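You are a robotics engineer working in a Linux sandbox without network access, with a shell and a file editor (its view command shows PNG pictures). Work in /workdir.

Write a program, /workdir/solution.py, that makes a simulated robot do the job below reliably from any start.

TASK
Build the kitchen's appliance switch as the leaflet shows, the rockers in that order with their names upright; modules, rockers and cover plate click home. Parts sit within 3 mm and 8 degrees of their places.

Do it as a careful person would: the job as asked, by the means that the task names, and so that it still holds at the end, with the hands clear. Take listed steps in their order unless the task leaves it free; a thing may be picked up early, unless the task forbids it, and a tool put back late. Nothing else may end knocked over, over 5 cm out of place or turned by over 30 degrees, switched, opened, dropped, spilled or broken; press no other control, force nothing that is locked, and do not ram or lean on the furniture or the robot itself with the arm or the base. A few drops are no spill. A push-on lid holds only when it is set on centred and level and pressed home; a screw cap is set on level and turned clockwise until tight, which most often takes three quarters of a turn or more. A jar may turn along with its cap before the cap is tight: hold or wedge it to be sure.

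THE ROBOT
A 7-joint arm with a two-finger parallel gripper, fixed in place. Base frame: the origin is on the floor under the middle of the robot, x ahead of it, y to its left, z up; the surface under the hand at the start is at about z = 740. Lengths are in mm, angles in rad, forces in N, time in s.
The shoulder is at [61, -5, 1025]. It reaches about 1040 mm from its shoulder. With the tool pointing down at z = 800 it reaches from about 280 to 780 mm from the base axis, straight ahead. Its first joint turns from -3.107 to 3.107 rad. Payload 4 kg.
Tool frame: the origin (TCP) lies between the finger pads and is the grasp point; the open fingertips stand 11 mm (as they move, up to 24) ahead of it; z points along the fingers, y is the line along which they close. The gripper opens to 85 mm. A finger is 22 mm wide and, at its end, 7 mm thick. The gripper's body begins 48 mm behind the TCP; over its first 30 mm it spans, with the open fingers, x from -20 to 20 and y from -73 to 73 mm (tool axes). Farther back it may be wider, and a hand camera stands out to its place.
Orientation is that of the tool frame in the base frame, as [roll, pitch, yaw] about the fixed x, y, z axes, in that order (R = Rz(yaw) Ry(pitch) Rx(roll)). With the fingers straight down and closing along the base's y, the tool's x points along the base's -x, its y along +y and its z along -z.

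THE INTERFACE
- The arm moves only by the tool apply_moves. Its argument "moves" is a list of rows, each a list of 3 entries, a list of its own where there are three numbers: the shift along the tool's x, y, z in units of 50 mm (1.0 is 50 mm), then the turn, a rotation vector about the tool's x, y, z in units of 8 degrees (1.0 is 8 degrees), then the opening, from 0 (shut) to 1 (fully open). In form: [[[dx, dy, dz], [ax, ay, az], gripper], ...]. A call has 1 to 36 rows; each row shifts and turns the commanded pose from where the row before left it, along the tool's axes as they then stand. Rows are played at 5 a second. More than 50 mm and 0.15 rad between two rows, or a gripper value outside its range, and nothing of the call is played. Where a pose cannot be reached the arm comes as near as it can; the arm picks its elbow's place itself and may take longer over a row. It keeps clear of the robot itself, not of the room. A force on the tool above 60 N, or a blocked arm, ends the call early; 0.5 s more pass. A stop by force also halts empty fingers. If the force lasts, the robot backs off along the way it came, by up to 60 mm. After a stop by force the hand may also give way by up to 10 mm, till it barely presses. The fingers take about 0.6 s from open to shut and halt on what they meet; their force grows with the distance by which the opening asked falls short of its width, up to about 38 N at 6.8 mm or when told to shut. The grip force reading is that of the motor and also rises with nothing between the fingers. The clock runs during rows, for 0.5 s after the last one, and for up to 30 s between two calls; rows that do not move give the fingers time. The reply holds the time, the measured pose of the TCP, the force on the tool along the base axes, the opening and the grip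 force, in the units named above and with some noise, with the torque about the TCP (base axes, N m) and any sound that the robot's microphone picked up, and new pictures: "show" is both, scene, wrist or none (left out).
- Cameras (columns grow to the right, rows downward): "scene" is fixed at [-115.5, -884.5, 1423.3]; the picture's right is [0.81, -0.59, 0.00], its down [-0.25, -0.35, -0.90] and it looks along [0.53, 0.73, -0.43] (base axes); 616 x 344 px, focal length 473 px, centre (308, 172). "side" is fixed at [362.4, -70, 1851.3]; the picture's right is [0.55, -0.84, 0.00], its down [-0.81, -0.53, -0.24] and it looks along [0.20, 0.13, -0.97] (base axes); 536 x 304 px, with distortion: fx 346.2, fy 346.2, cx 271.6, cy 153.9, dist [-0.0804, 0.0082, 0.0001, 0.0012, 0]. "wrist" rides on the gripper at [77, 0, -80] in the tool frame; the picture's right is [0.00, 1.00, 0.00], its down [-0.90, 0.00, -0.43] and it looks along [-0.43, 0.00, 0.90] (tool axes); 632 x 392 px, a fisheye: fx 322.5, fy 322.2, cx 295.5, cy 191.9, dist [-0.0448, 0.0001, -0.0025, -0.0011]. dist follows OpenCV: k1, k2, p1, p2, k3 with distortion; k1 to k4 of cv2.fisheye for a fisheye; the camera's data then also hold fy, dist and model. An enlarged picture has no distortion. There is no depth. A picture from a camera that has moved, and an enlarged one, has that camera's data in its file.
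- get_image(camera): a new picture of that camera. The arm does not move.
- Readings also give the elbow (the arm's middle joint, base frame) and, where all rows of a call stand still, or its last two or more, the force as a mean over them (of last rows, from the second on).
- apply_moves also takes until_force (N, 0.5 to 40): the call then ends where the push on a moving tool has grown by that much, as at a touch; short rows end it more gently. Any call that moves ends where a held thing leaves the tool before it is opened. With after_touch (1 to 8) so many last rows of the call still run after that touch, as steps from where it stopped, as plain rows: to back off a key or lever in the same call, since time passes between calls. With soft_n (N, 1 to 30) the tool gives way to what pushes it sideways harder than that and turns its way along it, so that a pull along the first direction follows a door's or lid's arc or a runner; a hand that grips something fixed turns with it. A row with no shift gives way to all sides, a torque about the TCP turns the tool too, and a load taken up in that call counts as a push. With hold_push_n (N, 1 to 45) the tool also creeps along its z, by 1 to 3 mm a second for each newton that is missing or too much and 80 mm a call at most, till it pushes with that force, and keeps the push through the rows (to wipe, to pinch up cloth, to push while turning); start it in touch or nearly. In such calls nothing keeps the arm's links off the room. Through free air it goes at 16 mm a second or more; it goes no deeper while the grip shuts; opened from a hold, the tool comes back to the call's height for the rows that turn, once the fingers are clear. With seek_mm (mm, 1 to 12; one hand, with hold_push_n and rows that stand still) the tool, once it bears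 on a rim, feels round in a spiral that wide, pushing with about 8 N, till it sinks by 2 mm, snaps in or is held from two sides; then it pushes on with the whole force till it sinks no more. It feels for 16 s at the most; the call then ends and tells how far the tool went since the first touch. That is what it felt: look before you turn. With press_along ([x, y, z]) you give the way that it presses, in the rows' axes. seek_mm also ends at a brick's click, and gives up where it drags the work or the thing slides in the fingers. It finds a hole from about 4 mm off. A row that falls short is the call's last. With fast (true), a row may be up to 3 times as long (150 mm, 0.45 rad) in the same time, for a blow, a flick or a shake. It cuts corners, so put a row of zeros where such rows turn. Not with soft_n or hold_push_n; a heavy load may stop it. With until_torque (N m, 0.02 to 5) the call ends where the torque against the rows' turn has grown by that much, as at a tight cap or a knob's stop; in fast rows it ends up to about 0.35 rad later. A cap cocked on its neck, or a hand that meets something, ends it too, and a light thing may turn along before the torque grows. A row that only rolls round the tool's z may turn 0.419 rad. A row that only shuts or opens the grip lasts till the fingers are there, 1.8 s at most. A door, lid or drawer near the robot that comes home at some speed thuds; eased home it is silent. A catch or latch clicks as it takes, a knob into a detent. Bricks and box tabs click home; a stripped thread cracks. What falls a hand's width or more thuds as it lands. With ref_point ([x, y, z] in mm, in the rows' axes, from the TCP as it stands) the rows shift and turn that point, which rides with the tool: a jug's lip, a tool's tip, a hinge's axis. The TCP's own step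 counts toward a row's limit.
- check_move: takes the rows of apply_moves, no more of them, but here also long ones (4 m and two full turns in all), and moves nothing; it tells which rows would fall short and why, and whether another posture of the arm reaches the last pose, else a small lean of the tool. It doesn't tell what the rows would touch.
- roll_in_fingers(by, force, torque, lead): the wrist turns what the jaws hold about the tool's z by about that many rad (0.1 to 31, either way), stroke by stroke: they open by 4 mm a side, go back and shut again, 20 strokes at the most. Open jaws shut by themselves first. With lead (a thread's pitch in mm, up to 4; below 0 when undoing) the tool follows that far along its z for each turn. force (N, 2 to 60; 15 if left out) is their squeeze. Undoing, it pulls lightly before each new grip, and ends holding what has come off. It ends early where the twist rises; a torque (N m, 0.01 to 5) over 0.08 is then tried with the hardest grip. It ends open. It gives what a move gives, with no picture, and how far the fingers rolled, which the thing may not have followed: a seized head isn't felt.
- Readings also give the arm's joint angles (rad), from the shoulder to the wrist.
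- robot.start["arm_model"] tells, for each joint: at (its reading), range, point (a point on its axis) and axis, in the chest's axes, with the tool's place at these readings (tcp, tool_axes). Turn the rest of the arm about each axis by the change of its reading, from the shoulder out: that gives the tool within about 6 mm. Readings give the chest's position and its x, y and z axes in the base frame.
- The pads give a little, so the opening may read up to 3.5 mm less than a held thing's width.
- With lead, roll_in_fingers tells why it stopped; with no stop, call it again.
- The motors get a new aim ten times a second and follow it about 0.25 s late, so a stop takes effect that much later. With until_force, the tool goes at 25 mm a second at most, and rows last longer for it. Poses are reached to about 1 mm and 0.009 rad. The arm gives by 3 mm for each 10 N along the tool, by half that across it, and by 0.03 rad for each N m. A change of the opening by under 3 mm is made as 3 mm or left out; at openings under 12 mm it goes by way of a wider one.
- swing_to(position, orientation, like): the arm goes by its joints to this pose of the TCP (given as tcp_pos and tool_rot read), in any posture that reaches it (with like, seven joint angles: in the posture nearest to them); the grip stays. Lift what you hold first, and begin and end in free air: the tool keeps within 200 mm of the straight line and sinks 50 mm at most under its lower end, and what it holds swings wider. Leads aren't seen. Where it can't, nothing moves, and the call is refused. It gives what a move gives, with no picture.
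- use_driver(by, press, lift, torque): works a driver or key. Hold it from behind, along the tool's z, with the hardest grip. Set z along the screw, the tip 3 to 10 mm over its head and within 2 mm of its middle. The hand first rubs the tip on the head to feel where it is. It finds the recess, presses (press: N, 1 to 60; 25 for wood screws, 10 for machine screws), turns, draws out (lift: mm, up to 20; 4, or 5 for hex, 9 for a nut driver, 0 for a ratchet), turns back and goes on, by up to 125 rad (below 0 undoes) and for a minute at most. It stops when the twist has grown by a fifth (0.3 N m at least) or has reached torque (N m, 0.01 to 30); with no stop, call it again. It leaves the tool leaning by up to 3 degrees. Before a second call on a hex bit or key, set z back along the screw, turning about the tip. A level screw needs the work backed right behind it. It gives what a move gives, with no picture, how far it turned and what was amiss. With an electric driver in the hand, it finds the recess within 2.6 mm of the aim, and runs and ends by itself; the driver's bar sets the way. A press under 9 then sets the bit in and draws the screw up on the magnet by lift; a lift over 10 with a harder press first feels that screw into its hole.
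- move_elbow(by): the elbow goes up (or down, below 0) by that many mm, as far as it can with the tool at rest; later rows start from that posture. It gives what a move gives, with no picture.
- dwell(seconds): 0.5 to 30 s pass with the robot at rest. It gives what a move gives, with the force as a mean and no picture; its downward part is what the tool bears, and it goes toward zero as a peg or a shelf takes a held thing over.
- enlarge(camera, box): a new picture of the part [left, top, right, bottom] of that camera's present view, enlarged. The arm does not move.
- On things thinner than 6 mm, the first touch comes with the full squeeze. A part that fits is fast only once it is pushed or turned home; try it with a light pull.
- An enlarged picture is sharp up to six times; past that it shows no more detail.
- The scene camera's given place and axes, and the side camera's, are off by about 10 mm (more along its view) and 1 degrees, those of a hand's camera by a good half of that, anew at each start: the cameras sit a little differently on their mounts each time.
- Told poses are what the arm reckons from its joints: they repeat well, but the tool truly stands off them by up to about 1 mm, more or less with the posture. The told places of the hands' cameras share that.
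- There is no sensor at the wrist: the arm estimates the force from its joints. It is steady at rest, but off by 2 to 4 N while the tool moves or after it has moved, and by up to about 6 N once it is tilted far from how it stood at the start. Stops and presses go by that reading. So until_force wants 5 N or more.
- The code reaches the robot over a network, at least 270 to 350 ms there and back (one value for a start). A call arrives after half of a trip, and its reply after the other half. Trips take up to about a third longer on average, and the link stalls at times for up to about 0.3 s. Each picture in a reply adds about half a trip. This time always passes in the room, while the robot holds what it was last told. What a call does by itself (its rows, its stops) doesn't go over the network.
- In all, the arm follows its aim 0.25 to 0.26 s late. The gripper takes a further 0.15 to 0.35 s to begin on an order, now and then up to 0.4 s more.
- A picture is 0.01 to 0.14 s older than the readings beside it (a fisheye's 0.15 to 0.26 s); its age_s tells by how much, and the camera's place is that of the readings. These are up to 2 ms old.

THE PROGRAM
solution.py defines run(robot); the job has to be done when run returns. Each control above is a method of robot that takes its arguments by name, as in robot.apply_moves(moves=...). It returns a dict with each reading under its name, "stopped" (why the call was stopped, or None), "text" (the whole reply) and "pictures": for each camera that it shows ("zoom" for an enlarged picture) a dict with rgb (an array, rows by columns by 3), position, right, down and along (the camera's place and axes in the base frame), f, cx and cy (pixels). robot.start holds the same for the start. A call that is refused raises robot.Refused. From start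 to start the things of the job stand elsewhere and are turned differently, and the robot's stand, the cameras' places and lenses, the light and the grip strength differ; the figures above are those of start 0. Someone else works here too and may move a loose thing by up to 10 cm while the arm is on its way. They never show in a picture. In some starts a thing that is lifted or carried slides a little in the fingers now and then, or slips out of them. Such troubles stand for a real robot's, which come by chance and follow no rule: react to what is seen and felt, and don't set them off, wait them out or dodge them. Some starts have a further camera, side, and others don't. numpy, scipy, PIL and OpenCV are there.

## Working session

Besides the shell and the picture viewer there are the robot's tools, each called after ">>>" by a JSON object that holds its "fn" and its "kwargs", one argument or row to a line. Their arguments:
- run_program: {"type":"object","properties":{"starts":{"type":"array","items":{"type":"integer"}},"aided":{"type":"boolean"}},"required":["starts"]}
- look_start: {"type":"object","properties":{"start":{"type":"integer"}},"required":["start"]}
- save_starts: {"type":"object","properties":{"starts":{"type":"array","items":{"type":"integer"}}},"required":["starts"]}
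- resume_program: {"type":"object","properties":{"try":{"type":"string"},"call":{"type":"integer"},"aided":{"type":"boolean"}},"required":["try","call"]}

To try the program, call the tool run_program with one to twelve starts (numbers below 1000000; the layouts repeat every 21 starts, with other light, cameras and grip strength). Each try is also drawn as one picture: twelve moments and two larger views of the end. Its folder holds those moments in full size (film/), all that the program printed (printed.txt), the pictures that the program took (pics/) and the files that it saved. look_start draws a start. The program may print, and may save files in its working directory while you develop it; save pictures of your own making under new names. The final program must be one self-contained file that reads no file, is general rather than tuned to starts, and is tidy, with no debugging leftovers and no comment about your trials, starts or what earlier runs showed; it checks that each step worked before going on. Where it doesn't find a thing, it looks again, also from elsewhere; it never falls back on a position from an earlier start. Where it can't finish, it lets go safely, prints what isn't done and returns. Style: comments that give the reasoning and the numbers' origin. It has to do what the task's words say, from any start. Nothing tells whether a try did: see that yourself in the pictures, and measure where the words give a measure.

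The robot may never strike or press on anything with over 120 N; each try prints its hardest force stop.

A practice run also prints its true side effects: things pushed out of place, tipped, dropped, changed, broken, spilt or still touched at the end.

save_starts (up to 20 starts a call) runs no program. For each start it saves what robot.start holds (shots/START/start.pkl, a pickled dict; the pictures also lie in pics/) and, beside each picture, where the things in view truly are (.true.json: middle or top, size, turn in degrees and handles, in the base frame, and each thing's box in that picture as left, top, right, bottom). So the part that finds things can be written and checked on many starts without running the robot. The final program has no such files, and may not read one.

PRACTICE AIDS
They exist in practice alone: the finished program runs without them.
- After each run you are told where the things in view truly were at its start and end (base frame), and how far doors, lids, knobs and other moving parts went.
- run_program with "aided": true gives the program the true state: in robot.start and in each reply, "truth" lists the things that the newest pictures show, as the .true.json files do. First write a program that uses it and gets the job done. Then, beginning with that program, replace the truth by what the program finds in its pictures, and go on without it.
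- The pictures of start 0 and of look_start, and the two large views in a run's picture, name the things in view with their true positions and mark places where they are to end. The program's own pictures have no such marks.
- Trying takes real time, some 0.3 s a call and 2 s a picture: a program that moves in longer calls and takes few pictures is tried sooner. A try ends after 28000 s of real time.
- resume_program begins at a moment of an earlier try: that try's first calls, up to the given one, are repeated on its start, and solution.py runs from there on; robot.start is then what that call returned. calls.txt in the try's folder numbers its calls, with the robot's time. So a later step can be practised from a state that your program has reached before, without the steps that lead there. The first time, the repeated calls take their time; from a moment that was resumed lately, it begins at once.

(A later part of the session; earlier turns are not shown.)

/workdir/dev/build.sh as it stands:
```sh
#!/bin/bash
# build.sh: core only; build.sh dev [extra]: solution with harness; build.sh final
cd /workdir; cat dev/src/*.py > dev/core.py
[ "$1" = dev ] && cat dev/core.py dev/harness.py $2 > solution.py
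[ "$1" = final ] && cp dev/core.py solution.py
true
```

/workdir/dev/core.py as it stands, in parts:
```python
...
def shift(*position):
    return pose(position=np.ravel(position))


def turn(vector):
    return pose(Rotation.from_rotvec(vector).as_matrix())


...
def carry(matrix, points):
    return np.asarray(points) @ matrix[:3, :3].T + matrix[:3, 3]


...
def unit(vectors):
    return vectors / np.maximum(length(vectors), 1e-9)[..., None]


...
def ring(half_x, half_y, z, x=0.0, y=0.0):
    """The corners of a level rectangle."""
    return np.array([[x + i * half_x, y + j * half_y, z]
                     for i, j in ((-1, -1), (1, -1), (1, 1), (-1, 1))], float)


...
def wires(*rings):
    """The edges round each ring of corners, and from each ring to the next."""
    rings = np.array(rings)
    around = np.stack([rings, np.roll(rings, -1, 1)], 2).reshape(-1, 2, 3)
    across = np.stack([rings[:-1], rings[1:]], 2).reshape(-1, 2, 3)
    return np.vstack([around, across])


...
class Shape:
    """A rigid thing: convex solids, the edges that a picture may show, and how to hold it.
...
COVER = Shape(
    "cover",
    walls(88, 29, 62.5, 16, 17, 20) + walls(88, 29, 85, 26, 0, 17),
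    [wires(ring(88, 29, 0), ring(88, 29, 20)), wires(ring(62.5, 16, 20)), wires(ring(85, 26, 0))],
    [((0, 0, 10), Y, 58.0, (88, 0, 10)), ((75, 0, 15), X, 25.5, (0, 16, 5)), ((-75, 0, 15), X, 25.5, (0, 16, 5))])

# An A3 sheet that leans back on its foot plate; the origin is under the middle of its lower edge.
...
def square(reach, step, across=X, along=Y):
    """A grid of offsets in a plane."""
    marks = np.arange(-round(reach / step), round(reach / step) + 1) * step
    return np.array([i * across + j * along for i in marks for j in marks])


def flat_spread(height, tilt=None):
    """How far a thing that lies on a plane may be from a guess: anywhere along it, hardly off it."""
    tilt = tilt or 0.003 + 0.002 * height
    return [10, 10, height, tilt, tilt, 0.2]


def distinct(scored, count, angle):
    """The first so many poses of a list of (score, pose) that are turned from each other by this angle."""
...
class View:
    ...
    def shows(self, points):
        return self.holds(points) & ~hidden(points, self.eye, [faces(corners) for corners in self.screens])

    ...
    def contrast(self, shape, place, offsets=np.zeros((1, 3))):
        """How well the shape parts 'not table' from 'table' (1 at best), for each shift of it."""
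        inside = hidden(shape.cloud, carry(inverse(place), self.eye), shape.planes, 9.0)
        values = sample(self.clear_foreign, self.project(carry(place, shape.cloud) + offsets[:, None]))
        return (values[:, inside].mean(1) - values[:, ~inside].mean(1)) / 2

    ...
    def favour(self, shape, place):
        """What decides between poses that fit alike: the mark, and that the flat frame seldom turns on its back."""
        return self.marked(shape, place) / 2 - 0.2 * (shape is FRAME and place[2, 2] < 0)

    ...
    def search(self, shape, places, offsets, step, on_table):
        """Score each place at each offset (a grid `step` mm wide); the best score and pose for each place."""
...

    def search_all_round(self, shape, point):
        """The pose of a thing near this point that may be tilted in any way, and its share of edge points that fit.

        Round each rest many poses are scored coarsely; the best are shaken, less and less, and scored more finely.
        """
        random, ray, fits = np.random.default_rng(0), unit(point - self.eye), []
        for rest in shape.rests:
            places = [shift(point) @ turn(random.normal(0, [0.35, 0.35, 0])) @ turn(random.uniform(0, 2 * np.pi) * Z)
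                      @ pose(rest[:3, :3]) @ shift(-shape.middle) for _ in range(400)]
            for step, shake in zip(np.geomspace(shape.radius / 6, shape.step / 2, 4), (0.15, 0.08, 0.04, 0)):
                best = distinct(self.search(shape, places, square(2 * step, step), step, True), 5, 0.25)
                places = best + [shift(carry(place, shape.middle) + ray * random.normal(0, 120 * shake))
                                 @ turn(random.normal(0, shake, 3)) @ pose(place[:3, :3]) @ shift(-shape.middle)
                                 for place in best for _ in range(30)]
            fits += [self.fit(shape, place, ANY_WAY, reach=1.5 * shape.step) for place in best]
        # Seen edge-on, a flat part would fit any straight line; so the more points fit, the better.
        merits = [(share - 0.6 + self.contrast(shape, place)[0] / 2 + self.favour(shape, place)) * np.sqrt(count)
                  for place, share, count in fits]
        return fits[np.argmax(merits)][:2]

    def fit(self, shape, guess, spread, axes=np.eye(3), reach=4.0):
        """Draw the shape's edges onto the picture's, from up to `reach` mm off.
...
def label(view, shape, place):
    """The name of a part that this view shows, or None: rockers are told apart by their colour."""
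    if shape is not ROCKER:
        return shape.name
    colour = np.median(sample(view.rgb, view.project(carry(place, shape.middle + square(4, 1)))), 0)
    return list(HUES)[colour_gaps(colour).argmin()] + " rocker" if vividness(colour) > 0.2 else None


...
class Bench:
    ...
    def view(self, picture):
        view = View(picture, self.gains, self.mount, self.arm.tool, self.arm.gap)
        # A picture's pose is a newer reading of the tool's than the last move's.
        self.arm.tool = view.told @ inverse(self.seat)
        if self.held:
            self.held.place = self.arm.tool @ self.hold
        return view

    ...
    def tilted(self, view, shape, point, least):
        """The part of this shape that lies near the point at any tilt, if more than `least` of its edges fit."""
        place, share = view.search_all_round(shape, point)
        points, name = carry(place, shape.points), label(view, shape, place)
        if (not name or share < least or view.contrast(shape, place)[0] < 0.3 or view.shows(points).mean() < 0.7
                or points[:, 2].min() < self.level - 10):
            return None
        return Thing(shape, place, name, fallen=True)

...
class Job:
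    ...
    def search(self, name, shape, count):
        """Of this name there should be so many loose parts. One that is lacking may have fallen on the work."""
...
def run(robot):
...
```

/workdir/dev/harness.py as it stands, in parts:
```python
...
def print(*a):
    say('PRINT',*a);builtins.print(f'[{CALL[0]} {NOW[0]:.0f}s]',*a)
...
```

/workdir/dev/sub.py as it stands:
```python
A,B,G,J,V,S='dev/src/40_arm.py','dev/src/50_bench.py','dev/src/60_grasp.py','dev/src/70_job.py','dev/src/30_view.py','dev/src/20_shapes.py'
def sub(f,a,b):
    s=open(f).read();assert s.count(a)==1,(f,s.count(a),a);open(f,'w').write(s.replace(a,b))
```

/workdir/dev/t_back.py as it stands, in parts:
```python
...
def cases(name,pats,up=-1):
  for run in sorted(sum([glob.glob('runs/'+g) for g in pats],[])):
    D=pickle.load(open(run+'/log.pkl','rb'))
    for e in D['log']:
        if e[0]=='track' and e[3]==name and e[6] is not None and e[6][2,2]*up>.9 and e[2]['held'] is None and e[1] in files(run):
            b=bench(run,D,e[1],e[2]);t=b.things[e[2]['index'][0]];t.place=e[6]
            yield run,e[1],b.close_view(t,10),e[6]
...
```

```bash
cd /workdir; cat dev/t_back.py; echo ------; cat dev/t_back2.py; echo -----; cat dev/t_tilt.py; echo ----; cat dev/t_loop.py | head -60; cat dev/harness.py
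```

```text
import sys;sys.path.insert(0,'dev')
from replay import *
def cases(name,pats,up=-1):
  for run in sorted(sum([glob.glob('runs/'+g) for g in pats],[])):
    D=pickle.load(open(run+'/log.pkl','rb'))
    for e in D['log']:
        if e[0]=='track' and e[3]==name and e[6] is not None and e[6][2,2]*up>.9 and e[2]['held'] is None and e[1] in files(run):
            b=bench(run,D,e[1],e[2]);t=b.things[e[2]['index'][0]];t.place=e[6]
            yield run,e[1],b.close_view(t,10),e[6]
if __name__=='__main__':
    ims=[];raw=[]
    for run,n,v,p in cases('cover',['028*','029*','027*']):
        p,s,c=v.fit(COVER,p,flat_spread(1),reach=2);print(run,n,round(s,2),c)
        ims.append(draw(v,COVER,p));raw.append(draw(v,COVER,None))
    mont([raw[0],ims[0],raw[1],ims[1]],'dev/a.png',2,800)
------
import sys;sys.path.insert(0,'dev')
from t_back import *
BASE=Shape('c',COVER.solids,[wires(ring(88,29,0),ring(88,29,20)),wires(ring(62.5,16,20))])
C=[(v,)+v.fit(BASE,p,flat_spread(1),reach=2)[:2] for run,n,v,p in cases('cover',['028*','029*','027*']) if not(run.endswith('029_start5'))]
print([round(c[2],2) for c in C])
SOL=walls(88,29,63.5,17,18,20)+walls(88,29,86,27,0,18)
def sc(hx,hy,z):
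    s=Shape('r',SOL,[wires(ring(hx,hy,z))]);return np.mean([v.fit(s,p,[1e-3]*3+[1e-5]*3,reach=.1)[1] for v,p,_ in C])
for name,(hx,hy),ds,zs in(('rim',(85,26),(-.5,0,.5,1,1.5),(0,.5,1,1.5,2,2.5,3)),('floor',(85,26),(-.5,0,.5,1),(16,16.5,17,17.5,18)),('win',(62.5,16),(0,.5,1),(17,17.5,18,19,20))):
    print(name,zs)
    for d in ds: print(' ',d,[round(float(sc(hx+d,hy+d,z)),2) for z in zs])
-----
import sys;sys.path.insert(0,'dev')
from replay import *
run='runs/'+sys.argv[1];D=pickle.load(open(run+'/log.pkl','rb'));ims=[]
for n in map(int,sys.argv[3:]):
    e=[e for e in D['log'] if e[0]=='recognise' and e[1]==n][0]
    b=bench(run,D,n,e[2]);sh=SH[sys.argv[2]];p=np.r_[e[4][:2],b.level+10]
    v=b.zoom(p+ring(sh.radius,sh.radius,0)*1.1);place,share=v.search_all_round(sh,p+5*Z)
    pts=carry(place,sh.points)
    print(n,place[:3,3].round(),place[2,:3].round(2),'share',round(share,2),'contrast',v.contrast(sh,place).round(2),'shows',v.shows(pts).mean().round(2),'low',(pts[:,2].min()-b.level).round(1))
    ims+=[draw(v,sh,place),np.repeat((v.foreign[...,None]*127+128).astype(np.uint8),3,2)]
mont(ims,'dev/a.png',4,400)
----
import sys;sys.path.insert(0,'dev')
from dry import *
from replay import pic_start
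def job_at(run,call):
    D=pickle.load(open(f'runs/{run}/log.pkl','rb'));st=dict(D['start'],pictures=dict(wrist=pic_start('runs/'+run)))
    w=[(e[3] if e[0]=='scan' else e[2]) for e in D['log'] if e[0] in('scan','track') and e[1]>call][0]
    rep=[e[4] for e in D['log'] if e[0]=='call' and e[1]<=call and 'joint angles' in e[4]][-1]
    r=Fake(dict(st));j=Job(r);b=j.bench;j.arm.note(rep);j.arm.aim=j.arm.tool;r.q=j.arm.joints;r.T=j.arm.tool
    for sh,name,place,loose in w['things']:
        t=Thing(SH[sh],place,name);t.loose=loose;b.things.append(t)
    for sh,off in w['built']: b.things[0].shape=b.things[0].shape.joined(SH[sh],off)
    b.level,b.doubt,b.bare=w['level'],1,D['bare'];j.box=b.things[0];j.anchor=j.box.place
    j.seats={'module':[shift(-50,0,MODULE_SEAT),shift(-50,0,MODULE_SEAT)@HALF_TURN]}
    return j
if __name__=='__main__':
    j=job_at('011_start4',79);b=j.bench;arm=j.arm
    part=[t for t in b.things if t.name=='module'][0];print(part.place[:3,3],arm.joints)
    for g in j.takeable(part,grasps(part.shape,part.up,Z)):
        tool=part.place@g.tool;q=j.chain.solve(tool[None])[0][0]
        rt=arm.route(arm.joints,arm.aim,shift(0,0,HOVER)@tool,b.room(g.opening))
        lifted=shift(0,0,LIFT)@tool;jt=j.chain.solve(lifted[None])[0][0]
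        pk=j.parking(part,inverse(g.tool),g.opening,part.shape.rests[0],jt,lifted)
        print(round(g.cost,2),g.width,g.opening,j.chain.to_polar(tool[None])[0].round(2),q.round(2),bool(rt),pk is not None)


# ======== dev harness (never in the final file)
import pickle, time as _time, traceback, builtins
LOG=[];TXT=open('dev.txt','w');CALL=[0];NOW=[0.0]
def say(*a):
    TXT.write(f'[{CALL[0]:3d} {NOW[0]:6.1f}] '+' '.join(str(x) for x in a)+'\n');TXT.flush()
def r1(a,n=1): return np.round(np.asarray(a,float),n).tolist()
def p6(M): return r1(M[:3,3])+r1(Rotation.from_matrix(M[:3,:3]).as_euler('xyz',degrees=True))
def print(*a):
    say('PRINT',*a);builtins.print(f'[{CALL[0]} {NOW[0]:.0f}s]',*a)
class Proxy:
    def __init__(s,robot): s.r=robot;s.start=robot.start;s.Refused=robot.Refused
    def __getattr__(s,name):
        def f(**k):
            CALL[0]+=1;r=getattr(s.r,name)(**k);NOW[0]=r.get('time_s',NOW[0])
            if 'tcp_pos' in r:
                o={a:b for a,b in k.items() if a!='moves'}
                say('   ',name,len(k.get('moves',[])),o or '','tcp',r['tcp_pos'],'F',r['ft_force'],'gap',r['finger_gap'],r['finger_force'],r.get('heard',''),r['stopped'] or '','q',r1(r['joint angles'],2) if len(k.get('moves',[]))>6 else '')
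            LOG.append(('call',CALL[0],name,k,{a:b for a,b in r.items() if a!='pictures'}))
            return r
        return f
BUILT=[];_joined=Shape.joined
def joined(s,part,offset): BUILT.append((part.name,offset));return _joined(s,part,offset)
Shape.joined=joined
def world(b): return dict(things=[(t.shape.name,t.name,t.place.copy(),t.loose) for t in b.things],built=list(BUILT),level=b.level,mount=b.mount.copy(),doubt=b.doubt,lacking=b.lacking and b.lacking.name,gap=b.arm.gap,tool=b.arm.tool.copy(),held=b.things.index(b.held) if b.held in b.things else None,hold=b.hold)
def hook(cls,name,after):
    f=getattr(cls,name)
    def g(self,*a,**k):
        pre=world(self) if cls is Bench else None
        if cls is Bench and name=='track': pre['guess']=a[0].place.copy();pre['fallen']=a[0].fallen;pre['index']=[i for i,t in enumerate(self.things) if t is k.get('instead',a[0])]
        t=_time.process_time()
        if cls is Job and name in('take','park','set_in','press','mount','survey','recover','put_down'): say('>',name,[getattr(x,'name',x) for x in a if isinstance(x,(str,Thing))])
        r=f(self,*a,**k);after(self,a,k,r,pre,round(_time.process_time()-t,2));return r
    setattr(cls,name,g)
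FITS=[]
_fit=View.fit
def fit(self,*a,**k):
    r=_fit(self,*a,**k);FITS.append(r);return r
View.fit=fit
def share_of(place): 
    s=[round(f[1],2) for f in FITS if f[0] is place] or [round(max(f[1] for f in FITS),2) if FITS else None];FITS.clear();return s[0]
def a_rec(b,a,k,r,pre,t):
    say('recognise',[s.name for s in a[0]],r1(a[1],0),'->',r and r.name,r and p6(r.place),share_of(r and r.place),t)
    LOG.append(('recognise',CALL[0],pre,[s.name for s in a[0]],a[1],r and (r.shape.name,r.name,r.place)))
def a_track(b,a,k,r,pre,t):
    d=difference(pre['guess'],a[0].place)
    say('track',a[0].name,bool(r),'moved',r1(d[:3],2),r1(d[3:]/DEG),share_of(a[0].place),t)
    LOG.append(('track',CALL[0],pre,a[0].shape.name,a[1:],{x:y for x,y in k.items() if x!='instead'},a[0].place.copy() if r else None))
hook(Bench,'recognise',a_rec);hook(Bench,'track',a_track)
hook(Bench,'scan',lambda b,a,k,r,pre,t:(say('scan',len(pre['things']),'->',len(b.things),t),LOG.append(('scan',CALL[0],pre,world(b)))))
hook(Bench,'calibrate',lambda b,a,k,r,pre,t:say('calibrate',r1(difference(np.eye(4),b.mount)*[1,1,1,1e3,1e3,1e3]),'level',round(b.level,2),p6(b.named('box')[0].place),[r1(difference(b.named('box')[0].place,x@b.mount@y)*[1,1,1,1e3,1e3,1e3]) for x,y in a[0]]))
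hook(Bench,'find_leaflet',lambda b,a,k,r,pre,t:say('leaflet',[p6(x.place) for x in b.named('leaflet')],share_of(None),t))
hook(Bench,'read_order',lambda b,a,k,r,pre,t:say('order',r,t))
for n in ('take','park','set_in','press','mount','survey','recover','put_down'): hook(Job,n,lambda *a:None)
hook(Job,'relocation',lambda j,a,k,r,pre,t:say('relocation',a[0].name,r and ('cost',round(r[0].cost,2),'w',r[0].width,'lean',round(np.degrees(np.arccos(-(a[0].place@r[0].tool)[2,2])))),t))
hook(Job,'locate_box',lambda j,a,k,r,pre,t:(say('locate',r1(difference(j.anchor,FITS[-1][0])*[1,1,1,1e3,1e3,1e3]),round(FITS[-1][1],2),FITS[-1][2],t),LOG.append(('locate',CALL[0],world(j.bench),j.anchor)),FITS.clear()))
JOB=[]
_init=Job.__init__
def init(self,robot): _init(self,robot);JOB.append(self)
Job.__init__=init
_run=run
def run(robot):
    try: (globals().get('dev_run') or _run)(Proxy(robot))
    except KeyboardInterrupt: print("stopped")
    except Exception: print(traceback.format_exc()[-350:])
    finally:
        b=JOB[0].bench
        pickle.dump(dict(log=LOG,world=world(b),bare=b.bare,start={a:b for a,b in robot.start.items() if a!='pictures'},lens={a:b for a,b in robot.start['pictures']['wrist'].items() if a!='rgb'}),open('log.pkl','wb'))
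        builtins.print('calls',CALL[0],'t',NOW[0],'cpu',round(_time.process_time()))
hook(Bench,'tilted',lambda b,a,k,r,pre,t:say('tilted',a[1].name,r1(a[2],0),r and p6(r.place),share_of(r and r.place),t))
hook(Bench,'find_fallen',lambda b,a,k,r,pre,t:(say('fallen',len(b.things)-len(pre['things'])),LOG.append(('fallen',CALL[0],pre,a[0].name,a[1].call,a[2].call))))
_view=Bench.view
def view(s,p): v=_view(s,p);v.call=CALL[0];return v
Bench.view=view
```

```bash
cd /workdir; dev/build.sh; cat > dev/t_back3.py <<'E'
import sys;sys.path.insert(0,'dev')
from t_back import *
DN=[(v,p) for run,n,v,p in cases('cover',['028*','029*','027*']) if not(run.endswith('029_start5'))]
UP=[(v,p) for run,n,v,p in cases('cover',['025*'],up=1)][:12]
base=[wires(ring(88,29,0),ring(88,29,20)),wires(ring(62.5,16,20))]
for name,extra in dict(old=[ring(85,26,0)],a=[ring(86,27,0)],b=[ring(86,27,0),ring(84.5,25.5,16.5)],c=[ring(86,27,0),ring(85,26,17)],d=[ring(86,27,0),ring(84.5,25.5,16.5),ring(63.5,17,17)],e=[ring(86,27,0),ring(84.5,25.5,16.5),ring(62.5,16,17)]).items():
    s=Shape('cover',COVER.solids,base+[wires(r) for r in extra],COVER.grips)
    dn=[v.fit(s,p,flat_spread(1),reach=2)[1:] for v,p in DN]
    flip=shift(0,0,20)@turn(np.pi*X)
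    dnw=[v.fit(s,p@flip,flat_spread(1),reach=2)[1] for v,p in DN]
    up=[v.fit(s,p,flat_spread(1),reach=2)[1] for v,p in UP]
    upw=[v.fit(s,p@flip,flat_spread(1),reach=2)[1] for v,p in UP]
    print(name,'down',np.round([d[0] for d in dn],2),'wrong',np.round(dnw,2),'\n   up',np.round(up,2),'wrong',np.round(upw,2))
E
OMP_NUM_THREADS=1 python dev/t_back3.py
```

```text
old down [0.58 0.69 0.68 0.73 0.72 0.58 0.69 0.65 0.67 0.73 0.69 0.7  0.77] wrong [0.58 0.68 0.66 0.72 0.72 0.54 0.64 0.69 0.64 0.76 0.6  0.62 0.7 ] 
   up [0.94 0.93 0.93 0.92 0.9  0.91 0.88 0.93 0.93 0.92 0.93 0.92] wrong [0.49 0.44 0.48 0.48 0.55 0.53 0.4  0.44 0.49 0.42 0.54 0.54]
a down [0.85 0.81 0.87 0.79 0.85 0.85 0.81 0.75 0.72 0.85 0.77 0.69 0.77] wrong [0.59 0.68 0.66 0.72 0.72 0.56 0.64 0.69 0.64 0.76 0.6  0.62 0.7 ] 
   up [0.94 0.93 0.93 0.92 0.9  0.91 0.88 0.93 0.93 0.92 0.93 0.92] wrong [0.49 0.45 0.48 0.48 0.56 0.52 0.4  0.43 0.49 0.42 0.56 0.54]
b down [0.84 0.82 0.84 0.77 0.84 0.83 0.8  0.79 0.75 0.82 0.78 0.76 0.81] wrong [0.59 0.68 0.66 0.72 0.72 0.56 0.64 0.69 0.64 0.76 0.6  0.62 0.7 ] 
   up [0.94 0.93 0.93 0.92 0.9  0.91 0.88 0.93 0.93 0.92 0.93 0.92] wrong [0.37 0.34 0.37 0.37 0.47 0.44 0.3  0.33 0.37 0.31 0.49 0.47]
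c down [0.79 0.79 0.8  0.78 0.83 0.77 0.79 0.75 0.72 0.8  0.76 0.73 0.79] wrong [0.59 0.68 0.66 0.72 0.72 0.56 0.64 0.69 0.64 0.76 0.6  0.62 0.7 ] 
   up [0.94 0.93 0.93 0.92 0.9  0.91 0.88 0.93 0.93 0.92 0.93 0.92] wrong [0.37 0.33 0.37 0.37 0.47 0.44 0.3  0.32 0.37 0.31 0.48 0.47]
d down [0.82 0.84 0.85 0.79 0.83 0.8  0.81 0.78 0.76 0.83 0.77 0.76 0.82] wrong [0.59 0.68 0.66 0.72 0.72 0.56 0.64 0.69 0.64 0.76 0.6  0.62 0.7 ] 
   up [0.94 0.93 0.93 0.92 0.9  0.91 0.88 0.93 0.93 0.92 0.93 0.92] wrong [0.37 0.37 0.41 0.37 0.41 0.38 0.31 0.34 0.39 0.33 0.42 0.39]
e down [0.76 0.74 0.78 0.72 0.8  0.77 0.74 0.73 0.69 0.74 0.72 0.71 0.74] wrong [0.46 0.64 0.61 0.66 0.61 0.44 0.61 0.62 0.57 0.69 0.52 0.55 0.65] 
   up [0.94 0.94 0.93 0.92 0.84 0.82 0.88 0.91 0.93 0.91 0.87 0.85] wrong [0.35 0.31 0.35 0.33 0.44 0.41 0.27 0.32 0.34 0.28 0.45 0.4 ]
```

```bash
cd /workdir; cat > /tmp/e.py <<'E'
import sys;sys.path.insert(0,'dev')
from sub import *
sub(S,"""    [wires(ring(88, 29, 0), ring(88, 29, 20)), wires(ring(62.5, 16, 20)), wires(ring(85, 26, 0))],
""","""    [wires(ring(88, 29, 0), ring(88, 29, 20)), wires(ring(62.5, 16, 20)),
     wires(ring(86, 27, 0)), wires(ring(84.5, 25.5, 16.5)), wires(ring(63.5, 17, 17))],
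""")
sub(V,"""    def search_all_round(self, shape, point):
        \"\"\"The pose of a thing near this point that may be tilted in any way, and its share of edge points that fit.

        Round each rest many poses are scored coarsely; the best are shaken, less and less, and scored more finely.
        \"\"\"
        random, ray, fits = np.random.default_rng(0), unit(point - self.eye), []
""","""    def search_all_round(self, shape, point, floor):
        \"\"\"The pose of a thing near this point that may be tilted in any way, and its share of edge points that fit.

        Round each rest many poses are scored coarsely; the best are shaken, less and less, and scored more finely.
        \"\"\"
        random, ray, fits = np.random.default_rng(0), unit(point - self.eye), []

        def sunk(place):
            return max(0, floor - carry(place, shape.corners)[:, 2].min())

""")
sub(V,"""                best = distinct(self.search(shape, places, square(2 * step, step), step, True), 5, 0.25)
""","""                places = [shift(ray * sunk(place) / ray[2]) @ place for place in places]
                best = distinct(self.search(shape, places, square(2 * step, step), step, True), 5, 0.25)
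""")
sub(V,"""        merits = [(share - 0.6 + self.contrast(shape, place)[0] / 2 + self.favour(shape, place)) * np.sqrt(count)
                  for place, share, count in fits]
        return fits[np.argmax(merits)][:2]
""","""        fits = [(place, share * (sunk(place) < 10), count) for place, share, count in fits]
        merits = [(share - 0.6 + self.contrast(shape, place)[0] / 2 + self.favour(shape, place)) * np.sqrt(count)
                  for place, share, count in fits]
        return fits[np.argmax(merits)][:2]
""")
sub(B,"""view.search_all_round(shape, point)
        points, name = carry(place, shape.points), label(view, shape, place)
        if (not name or share < least or view.contrast(shape, place)[0] < 0.3 or view.shows(points).mean() < 0.7
                or points[:, 2].min() < self.level - 10):
""","""view.search_all_round(shape, point, self.level)
        points, name = carry(place, shape.points), label(view, shape, place)
        if not name or share < least or view.contrast(shape, place)[0] < 0.3 or view.shows(points).mean() < 0.7:
""")
E
python /tmp/e.py; dev/build.sh; sed -i 's/v.search_all_round(sh,p+5\*Z)/v.search_all_round(sh,p+5*Z,b.level)/' dev/t_tilt.py; grep -n search_all_round dev/*.py | grep -v core; OMP_NUM_THREADS=1 python dev/t_tilt.py 029_start5 cover 684 688 696 714
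```

```text
dev/t_tilt.py:7:    v=b.zoom(p+ring(sh.radius,sh.radius,0)*1.1);place,share=v.search_all_round(sh,p+5*Z,b.level)
684 [702.  30. 767.] [-0.01 -0.22 -0.97] share 0.72 contrast [0.82] shows 1.0 low 0.6
688 [702.  30. 767.] [ 0.01  0.22 -0.98] share 0.68 contrast [0.74] shows 1.0 low 1.1
696 [706.  74. 814.] [ 0.59 -0.6  -0.54] share 0.85 contrast [0.76] shows 1.0 low -4.2
714 [703.  26. 773.] [ 0.03  0.09 -1.  ] share 0.64 contrast [0.74] shows 1.0 low 8.8
```

View /workdir/dev/a.png

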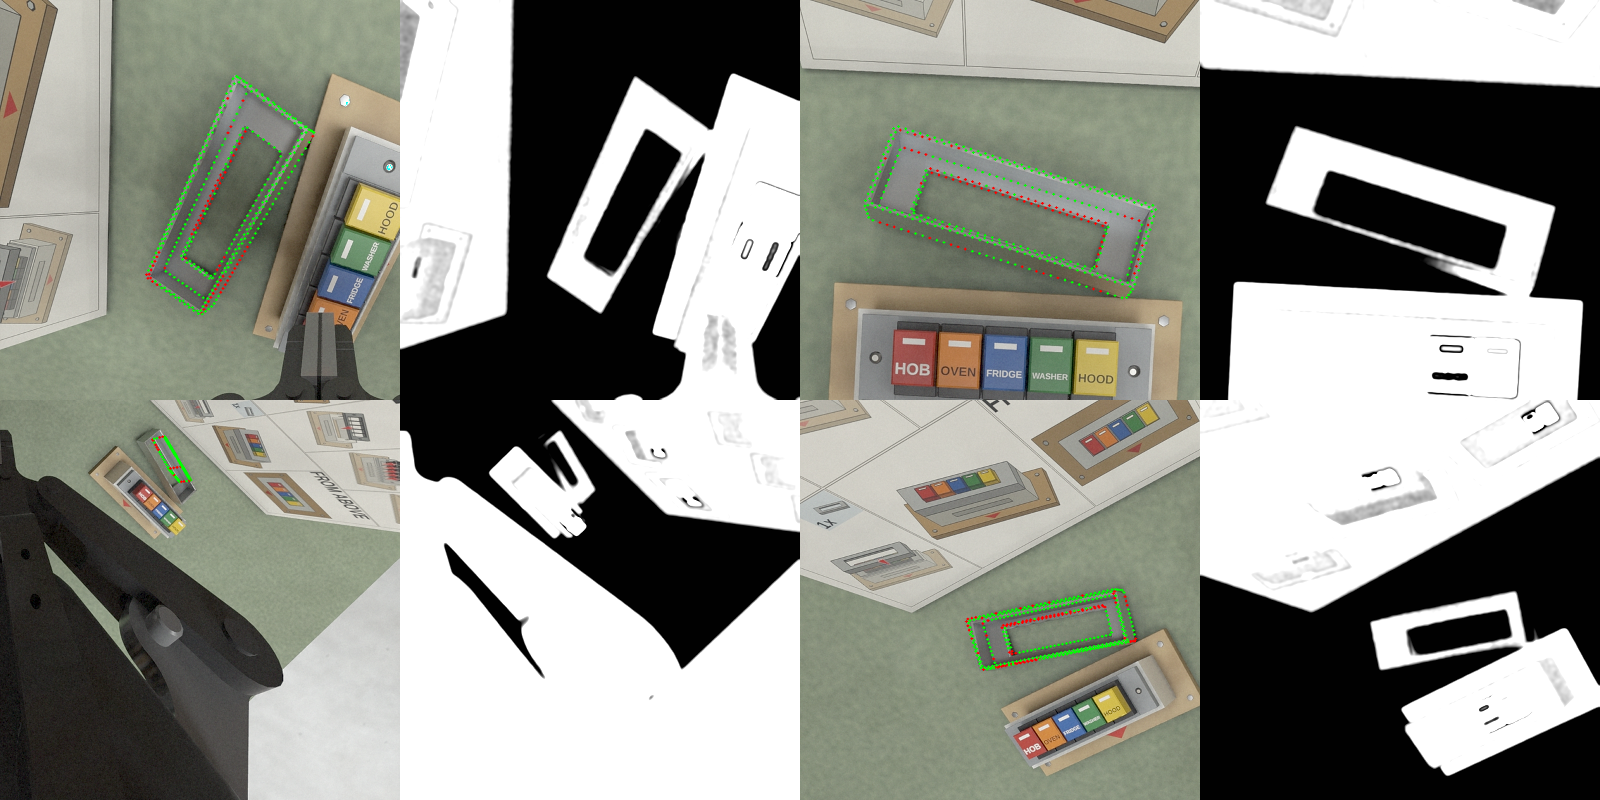

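```bash
cd /workdir; dev/build.sh dev; (OMP_NUM_THREADS=1 timeout 550 python dev/mc.py 0 40 > /tmp/mc1.txt 2>&1 &) ; OMP_NUM_THREADS=1 timeout 550 python dev/mc.py 40 80 > /tmp/mc2.txt 2>&1; sleep 5; tail -n 6 /tmp/mc1.txt /tmp/mc2.txt; cat dev/res.py
```

```text
==> /tmp/mc1.txt <==
ok 34 L1 frame up[0, 0, 1] r692 module:83 cpu0 fra
ok 35 L2 module up[-1, 0, 0] r762 other:56 cpu2 mod mod mod
ok 36 L7 module up[1, 0, 0] r655 box:12 cpu3 mod mod mod
ok 37 L3 blue rocker up[0, 0, 1] r725 leaflet:49 cpu2 blu blu
ok 38 L4 module up[1, 0, 0] r646 box:182 cpu2 mod mod mod
FAIL 39 L20 red rocker up[0, 1, 0] r582 cover:19 cpu3 red red !no red rocker can be found. !no red rocker can be found. !no red rocker can be found.

==> /tmp/mc2.txt <==
FAIL 74 L3 yellow rocker up[1, 0, 0] r524 box:7 cpu3 yel yel !no yellow rocker can be found. !no yellow rocker can be found. !no yellow rocker can be found.
ok 75 L13 module up[0, -1, 0] r544 box:2 cpu3 mod mod mod mod
ok 76 L11 green rocker up[0, 0, 1] r519 box:5 cpu1 gre gre
FAIL 77 L1 green rocker up[0, 1, 0] r526 leaflet:18 cpu9 gre gre gre gre gre gre !the green rocker will not stand where it can be taken. !no green rocker can be found. !no green rocker can be found.
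ok 78 L14 module up[-1, 0, 0] r508 box:52 cpu1 mod mod
ok 79 L2 cover up[0, 0, 1] r836 box:41 cpu1 cov cov
"""res.py RUNPREFIX : per-start summary from dev.txt"""
import sys,glob,re,collections
for pre in sys.argv[1:]:
  for f in sorted(glob.glob(f'runs/{pre}_*/dev.txt')):
    L=open(f).read();P=re.findall(r'PRINT (.*)',L)
    F=[float(x) for x in re.findall(r'F \[[^,]*, [^,]*, ([-\d.]+)\]',L)]
    print(f.split('/')[1],P[-1][:40],'maxF',max(F),'put_down',L.count('> put_down'),'press',L.count('> press'),dict(collections.Counter(re.sub(r'.*left the tool.*','slip',p[14:60] if 'left' not in p else p) for p in P[:-1])))
```

```bash
cd /workdir; grep -c ^ok /tmp/mc1.txt /tmp/mc2.txt; grep -h FAIL /tmp/mc1.txt /tmp/mc2.txt | cut -c1-200; cat dev/mc.py; cat dev/dry.py
```

```text
/tmp/mc1.txt:34
/tmp/mc2.txt:32
FAIL 0 L17 orange rocker up[1, 0, 0] r704 cover:113 cpu3 ora ora ora !no orange rocker can be found. !no orange rocker can be found. !no orange rocker can be found.
FAIL 6 L8 red rocker up[1, 0, 0] r447 leaflet:68 cpu1 red !no red rocker can be found. !no red rocker can be found. !no red rocker can be found.
FAIL 16 L10 red rocker up[1, 0, 0] r619 box:35 cpu2 red red !no red rocker can be found. !no red rocker can be found. !no red rocker can be found.
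FAIL 21 L6 green rocker up[-1, 0, 0] r659 box:4 cpu4 gre gre !no green rocker can be found. !no green rocker can be found. !no green rocker can be found.
FAIL 27 L0 blue rocker up[0, -1, 0] r697 cover:54 cpu2 blu blu !no blue rocker can be found. !no blue rocker can be found. !no blue rocker can be found.
FAIL 39 L20 red rocker up[0, 1, 0] r582 cover:19 cpu3 red red !no red rocker can be found. !no red rocker can be found. !no red rocker can be found.
FAIL 42 L1 green rocker up[0, -1, 0] r603 leaflet:20 cpu4 gre gre gre gre !no green rocker can be found. !no green rocker can be found. !no green rocker can be found.
FAIL 45 L19 red rocker up[0, -1, 0] r606 box:2 cpu3 red red !no red rocker can be found. !no red rocker can be found. !no red rocker can be found.
FAIL 47 L1 blue rocker up[0, 1, 0] r697 box:25 cpu4 blu blu blu !no blue rocker can be found. !no blue rocker can be found. !no blue rocker can be found.
FAIL 55 L20 green rocker up[0, -1, 0] r609 box:8 cpu2 gre !no green rocker can be found. !no green rocker can be found. !no green rocker can be found.
FAIL 62 L8 orange rocker up[1, 0, 0] r538 box:13 cpu3 ora !no orange rocker can be found. !no orange rocker can be found. !no orange rocker can be found.
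FAIL 69 L1 red rocker up[1, 0, 0] r629 box:52 cpu3 red red !no red rocker can be found. !no red rocker can be found. !no red rocker can be found.
FAIL 74 L3 yellow rocker up[1, 0, 0] r524 box:7 cpu3 yel yel !no yellow rocker can be found. !no yellow rocker can be found. !no yellow rocker can be found.
FAIL 77 L1 green rocker up[0, 1, 0] r526 leaflet:18 cpu9 gre gre gre gre gre gre !the green rocker will not stand where it can be taken. !no green rocker can be found. !no green rocker can be found.
"""Monte-Carlo of the planner: one part slips somewhere on its way. mc.py from to"""
import pickle,sys,time;sys.path.insert(0,'dev')
import core
from dry import *
import os;LONG=os.environ.get("LONG")
W=pickle.load(open('dev/worlds.pkl','rb'))
STEPS=['frame']+['module']*5+[c+' rocker' for c in('red','orange','blue','green','yellow')]+['cover']
def case(seed):
    rng=np.random.default_rng(seed);n=sorted(W)[rng.integers(len(W))];st,th,bare=W[n];k=rng.integers(12);k=[0,11][k%2] if LONG else k
    r=Fake(dict(st));j=Job(r);b=j.bench;b.things=[Thing(SH[s],p.copy(),name) for s,name,p in th];b.doubt=1;b.bare=bare;j.box=b.named('box')[0];j.anchor=j.box.place
    b.scan=lambda *a:None;b.track=lambda t,*a,**k:V(t);j.locate_box=lambda:None;core.label=lambda v,*a:v.t.name;j.survey=lambda *a:None;b.zoom=lambda *a:1;b.find_fallen=lambda *a:None
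    seat=lambda i:np.eye(4) if i in(0,11) else shift(WINDOWS[(i-1)%5],0,MODULE_SEAT if i<6 else ROCKER_SEAT)
    pick=lambda name:min(b.named(name),key=lambda t:length(t.middle-j.box.middle))
    for i in range(k):
        t=pick(STEPS[i]);b.forget(t);j.box.shape=j.box.shape.joined(t.shape,seat(i))
    name=STEPS[k];part=pick(name);sh=part.shape;o=part.middle
    j.seats={s:[seat(i)]+[seat(i)@HALF_TURN]*('rocker' not in s) for i,s in list(enumerate(STEPS))+[(1,'other'),(k,name)]}
    for other in b.named(name):
        if other is not part: other.name='other'
    while True:
        p=o+rng.uniform(0,.9)*(j.box.middle-o)+rng.normal(0,35,3)
        rest=sh.rests[1] if LONG else sh.rests[0] if rng.random()<{MODULE:0,ROCKER:.4}.get(sh,1.1) else sh.rests[rng.integers(len(sh.rests) if sh in(MODULE,ROCKER) else 2)]
        part.place=b.resting(rest,p,rng.uniform(0,7))
        if min(t.distance(carry(part.place,sh.points)).min() for t in b.things if t is not part)>1: break
    gap=min((t.distance(carry(part.place,sh.points)).min(),t.name) for t in b.things if t is not part)
    txt=f'{seed} L{n} {name} up{part.up.round().astype(int).tolist()} r{length(part.middle[:2]-j.chain.hub[:2]):.0f} {gap[1]}:{gap[0]:.0f}'
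    take,let_go=j.take,j.let_go;ev=[]
    def t2(p,g): ev.append(p.name[:3]);r.width=g.width;take(p,g)
    def l2(h): r.width=None;let_go(h)
    j.take,j.let_go=t2,l2
    def pr(*a):
        ev.append('!'+a[0][14:])
        if len([e for e in ev if e[0]=='!'])>2 or 'be reached' in a[0]: raise KeyboardInterrupt
    core.print=pr
    return j,part,txt,ev
if __name__=='__main__':
  for seed in ([int(a) for a in sys.argv[2:]] if sys.argv[1]=='=' else range(int(sys.argv[1]),int(sys.argv[2]))):
    j,part,txt,ev=case(seed);t=time.time()
    try: j.mount(part.name,part.shape);res='ok'
    except (Trouble,KeyboardInterrupt) as e: res='FAIL'
    print(res,txt,f'cpu{time.time()-t:.0f}',*ev,flush=True)
"""Kinematic dry run of the job on a known world."""
import pickle,sys,time;sys.path.insert(0,'dev')
import core
from core import *
from replay import SH
class Fake:
    def __init__(s,start):
        s.start=start;s.ch=Chain(start);s.q=np.array(start['joint angles']);s.T=s.ch.forward(s.q[None])[0][0];s.gap=85;s.t=0;s.width=None;s.elbows=0;s.worst=0
        start['tcp_pos']=s.T[:3,3].tolist();start['tool_rot']=Rotation.from_matrix(s.T[:3,:3]).as_euler('xyz').tolist()
    def reply(s,**k):
        T=s.ch.forward(s.q[None])[0][0]
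        return dict({'tcp_pos':T[:3,3],'tool_rot':Rotation.from_matrix(T[:3,:3]).as_euler('xyz'),'joint angles':s.q,'finger_gap':s.gap,'ft_force':[0,0,0],'stopped':None},**k)
    def apply_moves(s,moves,**k):
        assert 0<len(moves)<=36
        for d,a,g in moves:
            assert length(np.array(d))<=1 and length(np.array(a))*8*DEG<=.15,(d,a)
            for i in range(2):
                s.q=s.ch.approach(s.q[None],(s.T@nudge(np.r_[np.array(d)*50,np.array(a)*8*DEG]*(i+1)/2))[None],4)[0][0]
            s.T=s.T@nudge(np.r_[np.array(d)*50,np.array(a)*8*DEG]);s.gap=max(g*85,s.width or 0)
        s.t+=.2*len(moves)+.85
        return s.reply(heard='snap' if 'hold_push_n' in k else '')
    def move_elbow(s,by):
        s.elbows+=1;s.t+=2.5;s.q=s.ch.solve(s.T[None])[0][0];return s.reply()
    Refused=KeyError
    def swing_to(s,position,orientation,like): s.q=np.array(like);s.T=s.ch.forward(s.q[None])[0][0];s.elbows+=100;return s.reply()
class V:
    def __init__(s,t): s.t=t
    def marked(s,*a): return 1
def dry(start,things,verbose=False):
    r=Fake(start);j=Job(r);b=j.bench;b.things=things;b.doubt=1;j.box=b.named('box')[0];ev=[]
    c=carry(inverse(j.box.place),np.insert(CELLS,2,740,-1));b.bare=(np.abs(c[...,0])<600)&(c[...,1]<390)&(c[...,1]>-330)
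    b.scan=lambda *a:None;b.track=lambda t,*a,**k:V(t);j.anchor=j.box.place;j.locate_box=lambda:None;j.check=lambda o:[];core.label=lambda v,*a:v.t.name
    j.find_box_and_leaflet=j.calibrate=lambda:j.look_at(j.box.middle,400);j.read_leaflet=lambda:list(HUES);j.survey=lambda *a:None;b.zoom=lambda *a:1
    take,let_go=j.take,j.let_go
    def t2(part,g):
        lean=np.degrees(np.arccos(np.clip(-(part.place@g.tool)[2,2],-1,1)));sk=abs(np.degrees(g.skew))
        if lean>2 or abs(g.tool[1,1])<.9: ev.append(f"{part.name[:3]}@{length(part.middle[:2]-j.chain.hub[:2]):.0f}:{lean:.0f}"+(f"s{sk:.0f}" if sk>1 else '')+('xyz'[np.abs(g.tool[:3,1]).argmax()] if abs(g.tool[1,1])<.9 else ''))
        r.width=g.width;take(part,g)
    def l2(h): r.width=None;let_go(h)
    j.take,j.let_go=t2,l2
    core.print=lambda *a:ev.append('!'+' '.join(a))
    t=time.time()
    try: j.build(['frame','modules','rockers','cover']);res='ok'
    except Trouble as e: res='FAIL '+str(e)
    ev=[e for i,e in enumerate(ev) if i==0 or e!=ev[i-1]]
    return f'{res} sim {r.t:.0f} cpu {time.time()-t:.0f} elbow {r.elbows} '+' '.join(ev)
def load(run):
    from replay import pic_start
    D=pickle.load(open(run+'/log.pkl','rb'));st=dict(D['start'],pictures=dict(wrist=pic_start(run)))
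    th=[]
    for sh,name,place,loose in D['world']['things']:
        if sh=='frame' and place[2,2]<0: place=place@shift(0,0,8)@turn(np.pi*X)
        th.append(Thing(SH[sh],place,name))
    n=int(run.split('start')[1])%21
    for sh,name,x,y,yaw in {4:[('cover','cover',440,58,18)],7:[('cover','cover',424,-77,-117)],10:[('rocker','yellow rocker',370,-168,141)]}.get(n,[]):
        if not any(t.name==name for t in th): th.append(Thing(SH[sh],shift(x,y,740)@turn(yaw*DEG*Z),name))
    for t in th: t.place=shift(0,0,740-D['world']['level'])@t.place
    return st,th
RUNS=['007_start0','007_start1']+[f'009_start{i}' for i in range(2,12)]
if __name__=='__main__':
    for a in sys.argv[1:] or RUNS: print(a[9:],dry(*load('runs/'+a)),flush=True)
```

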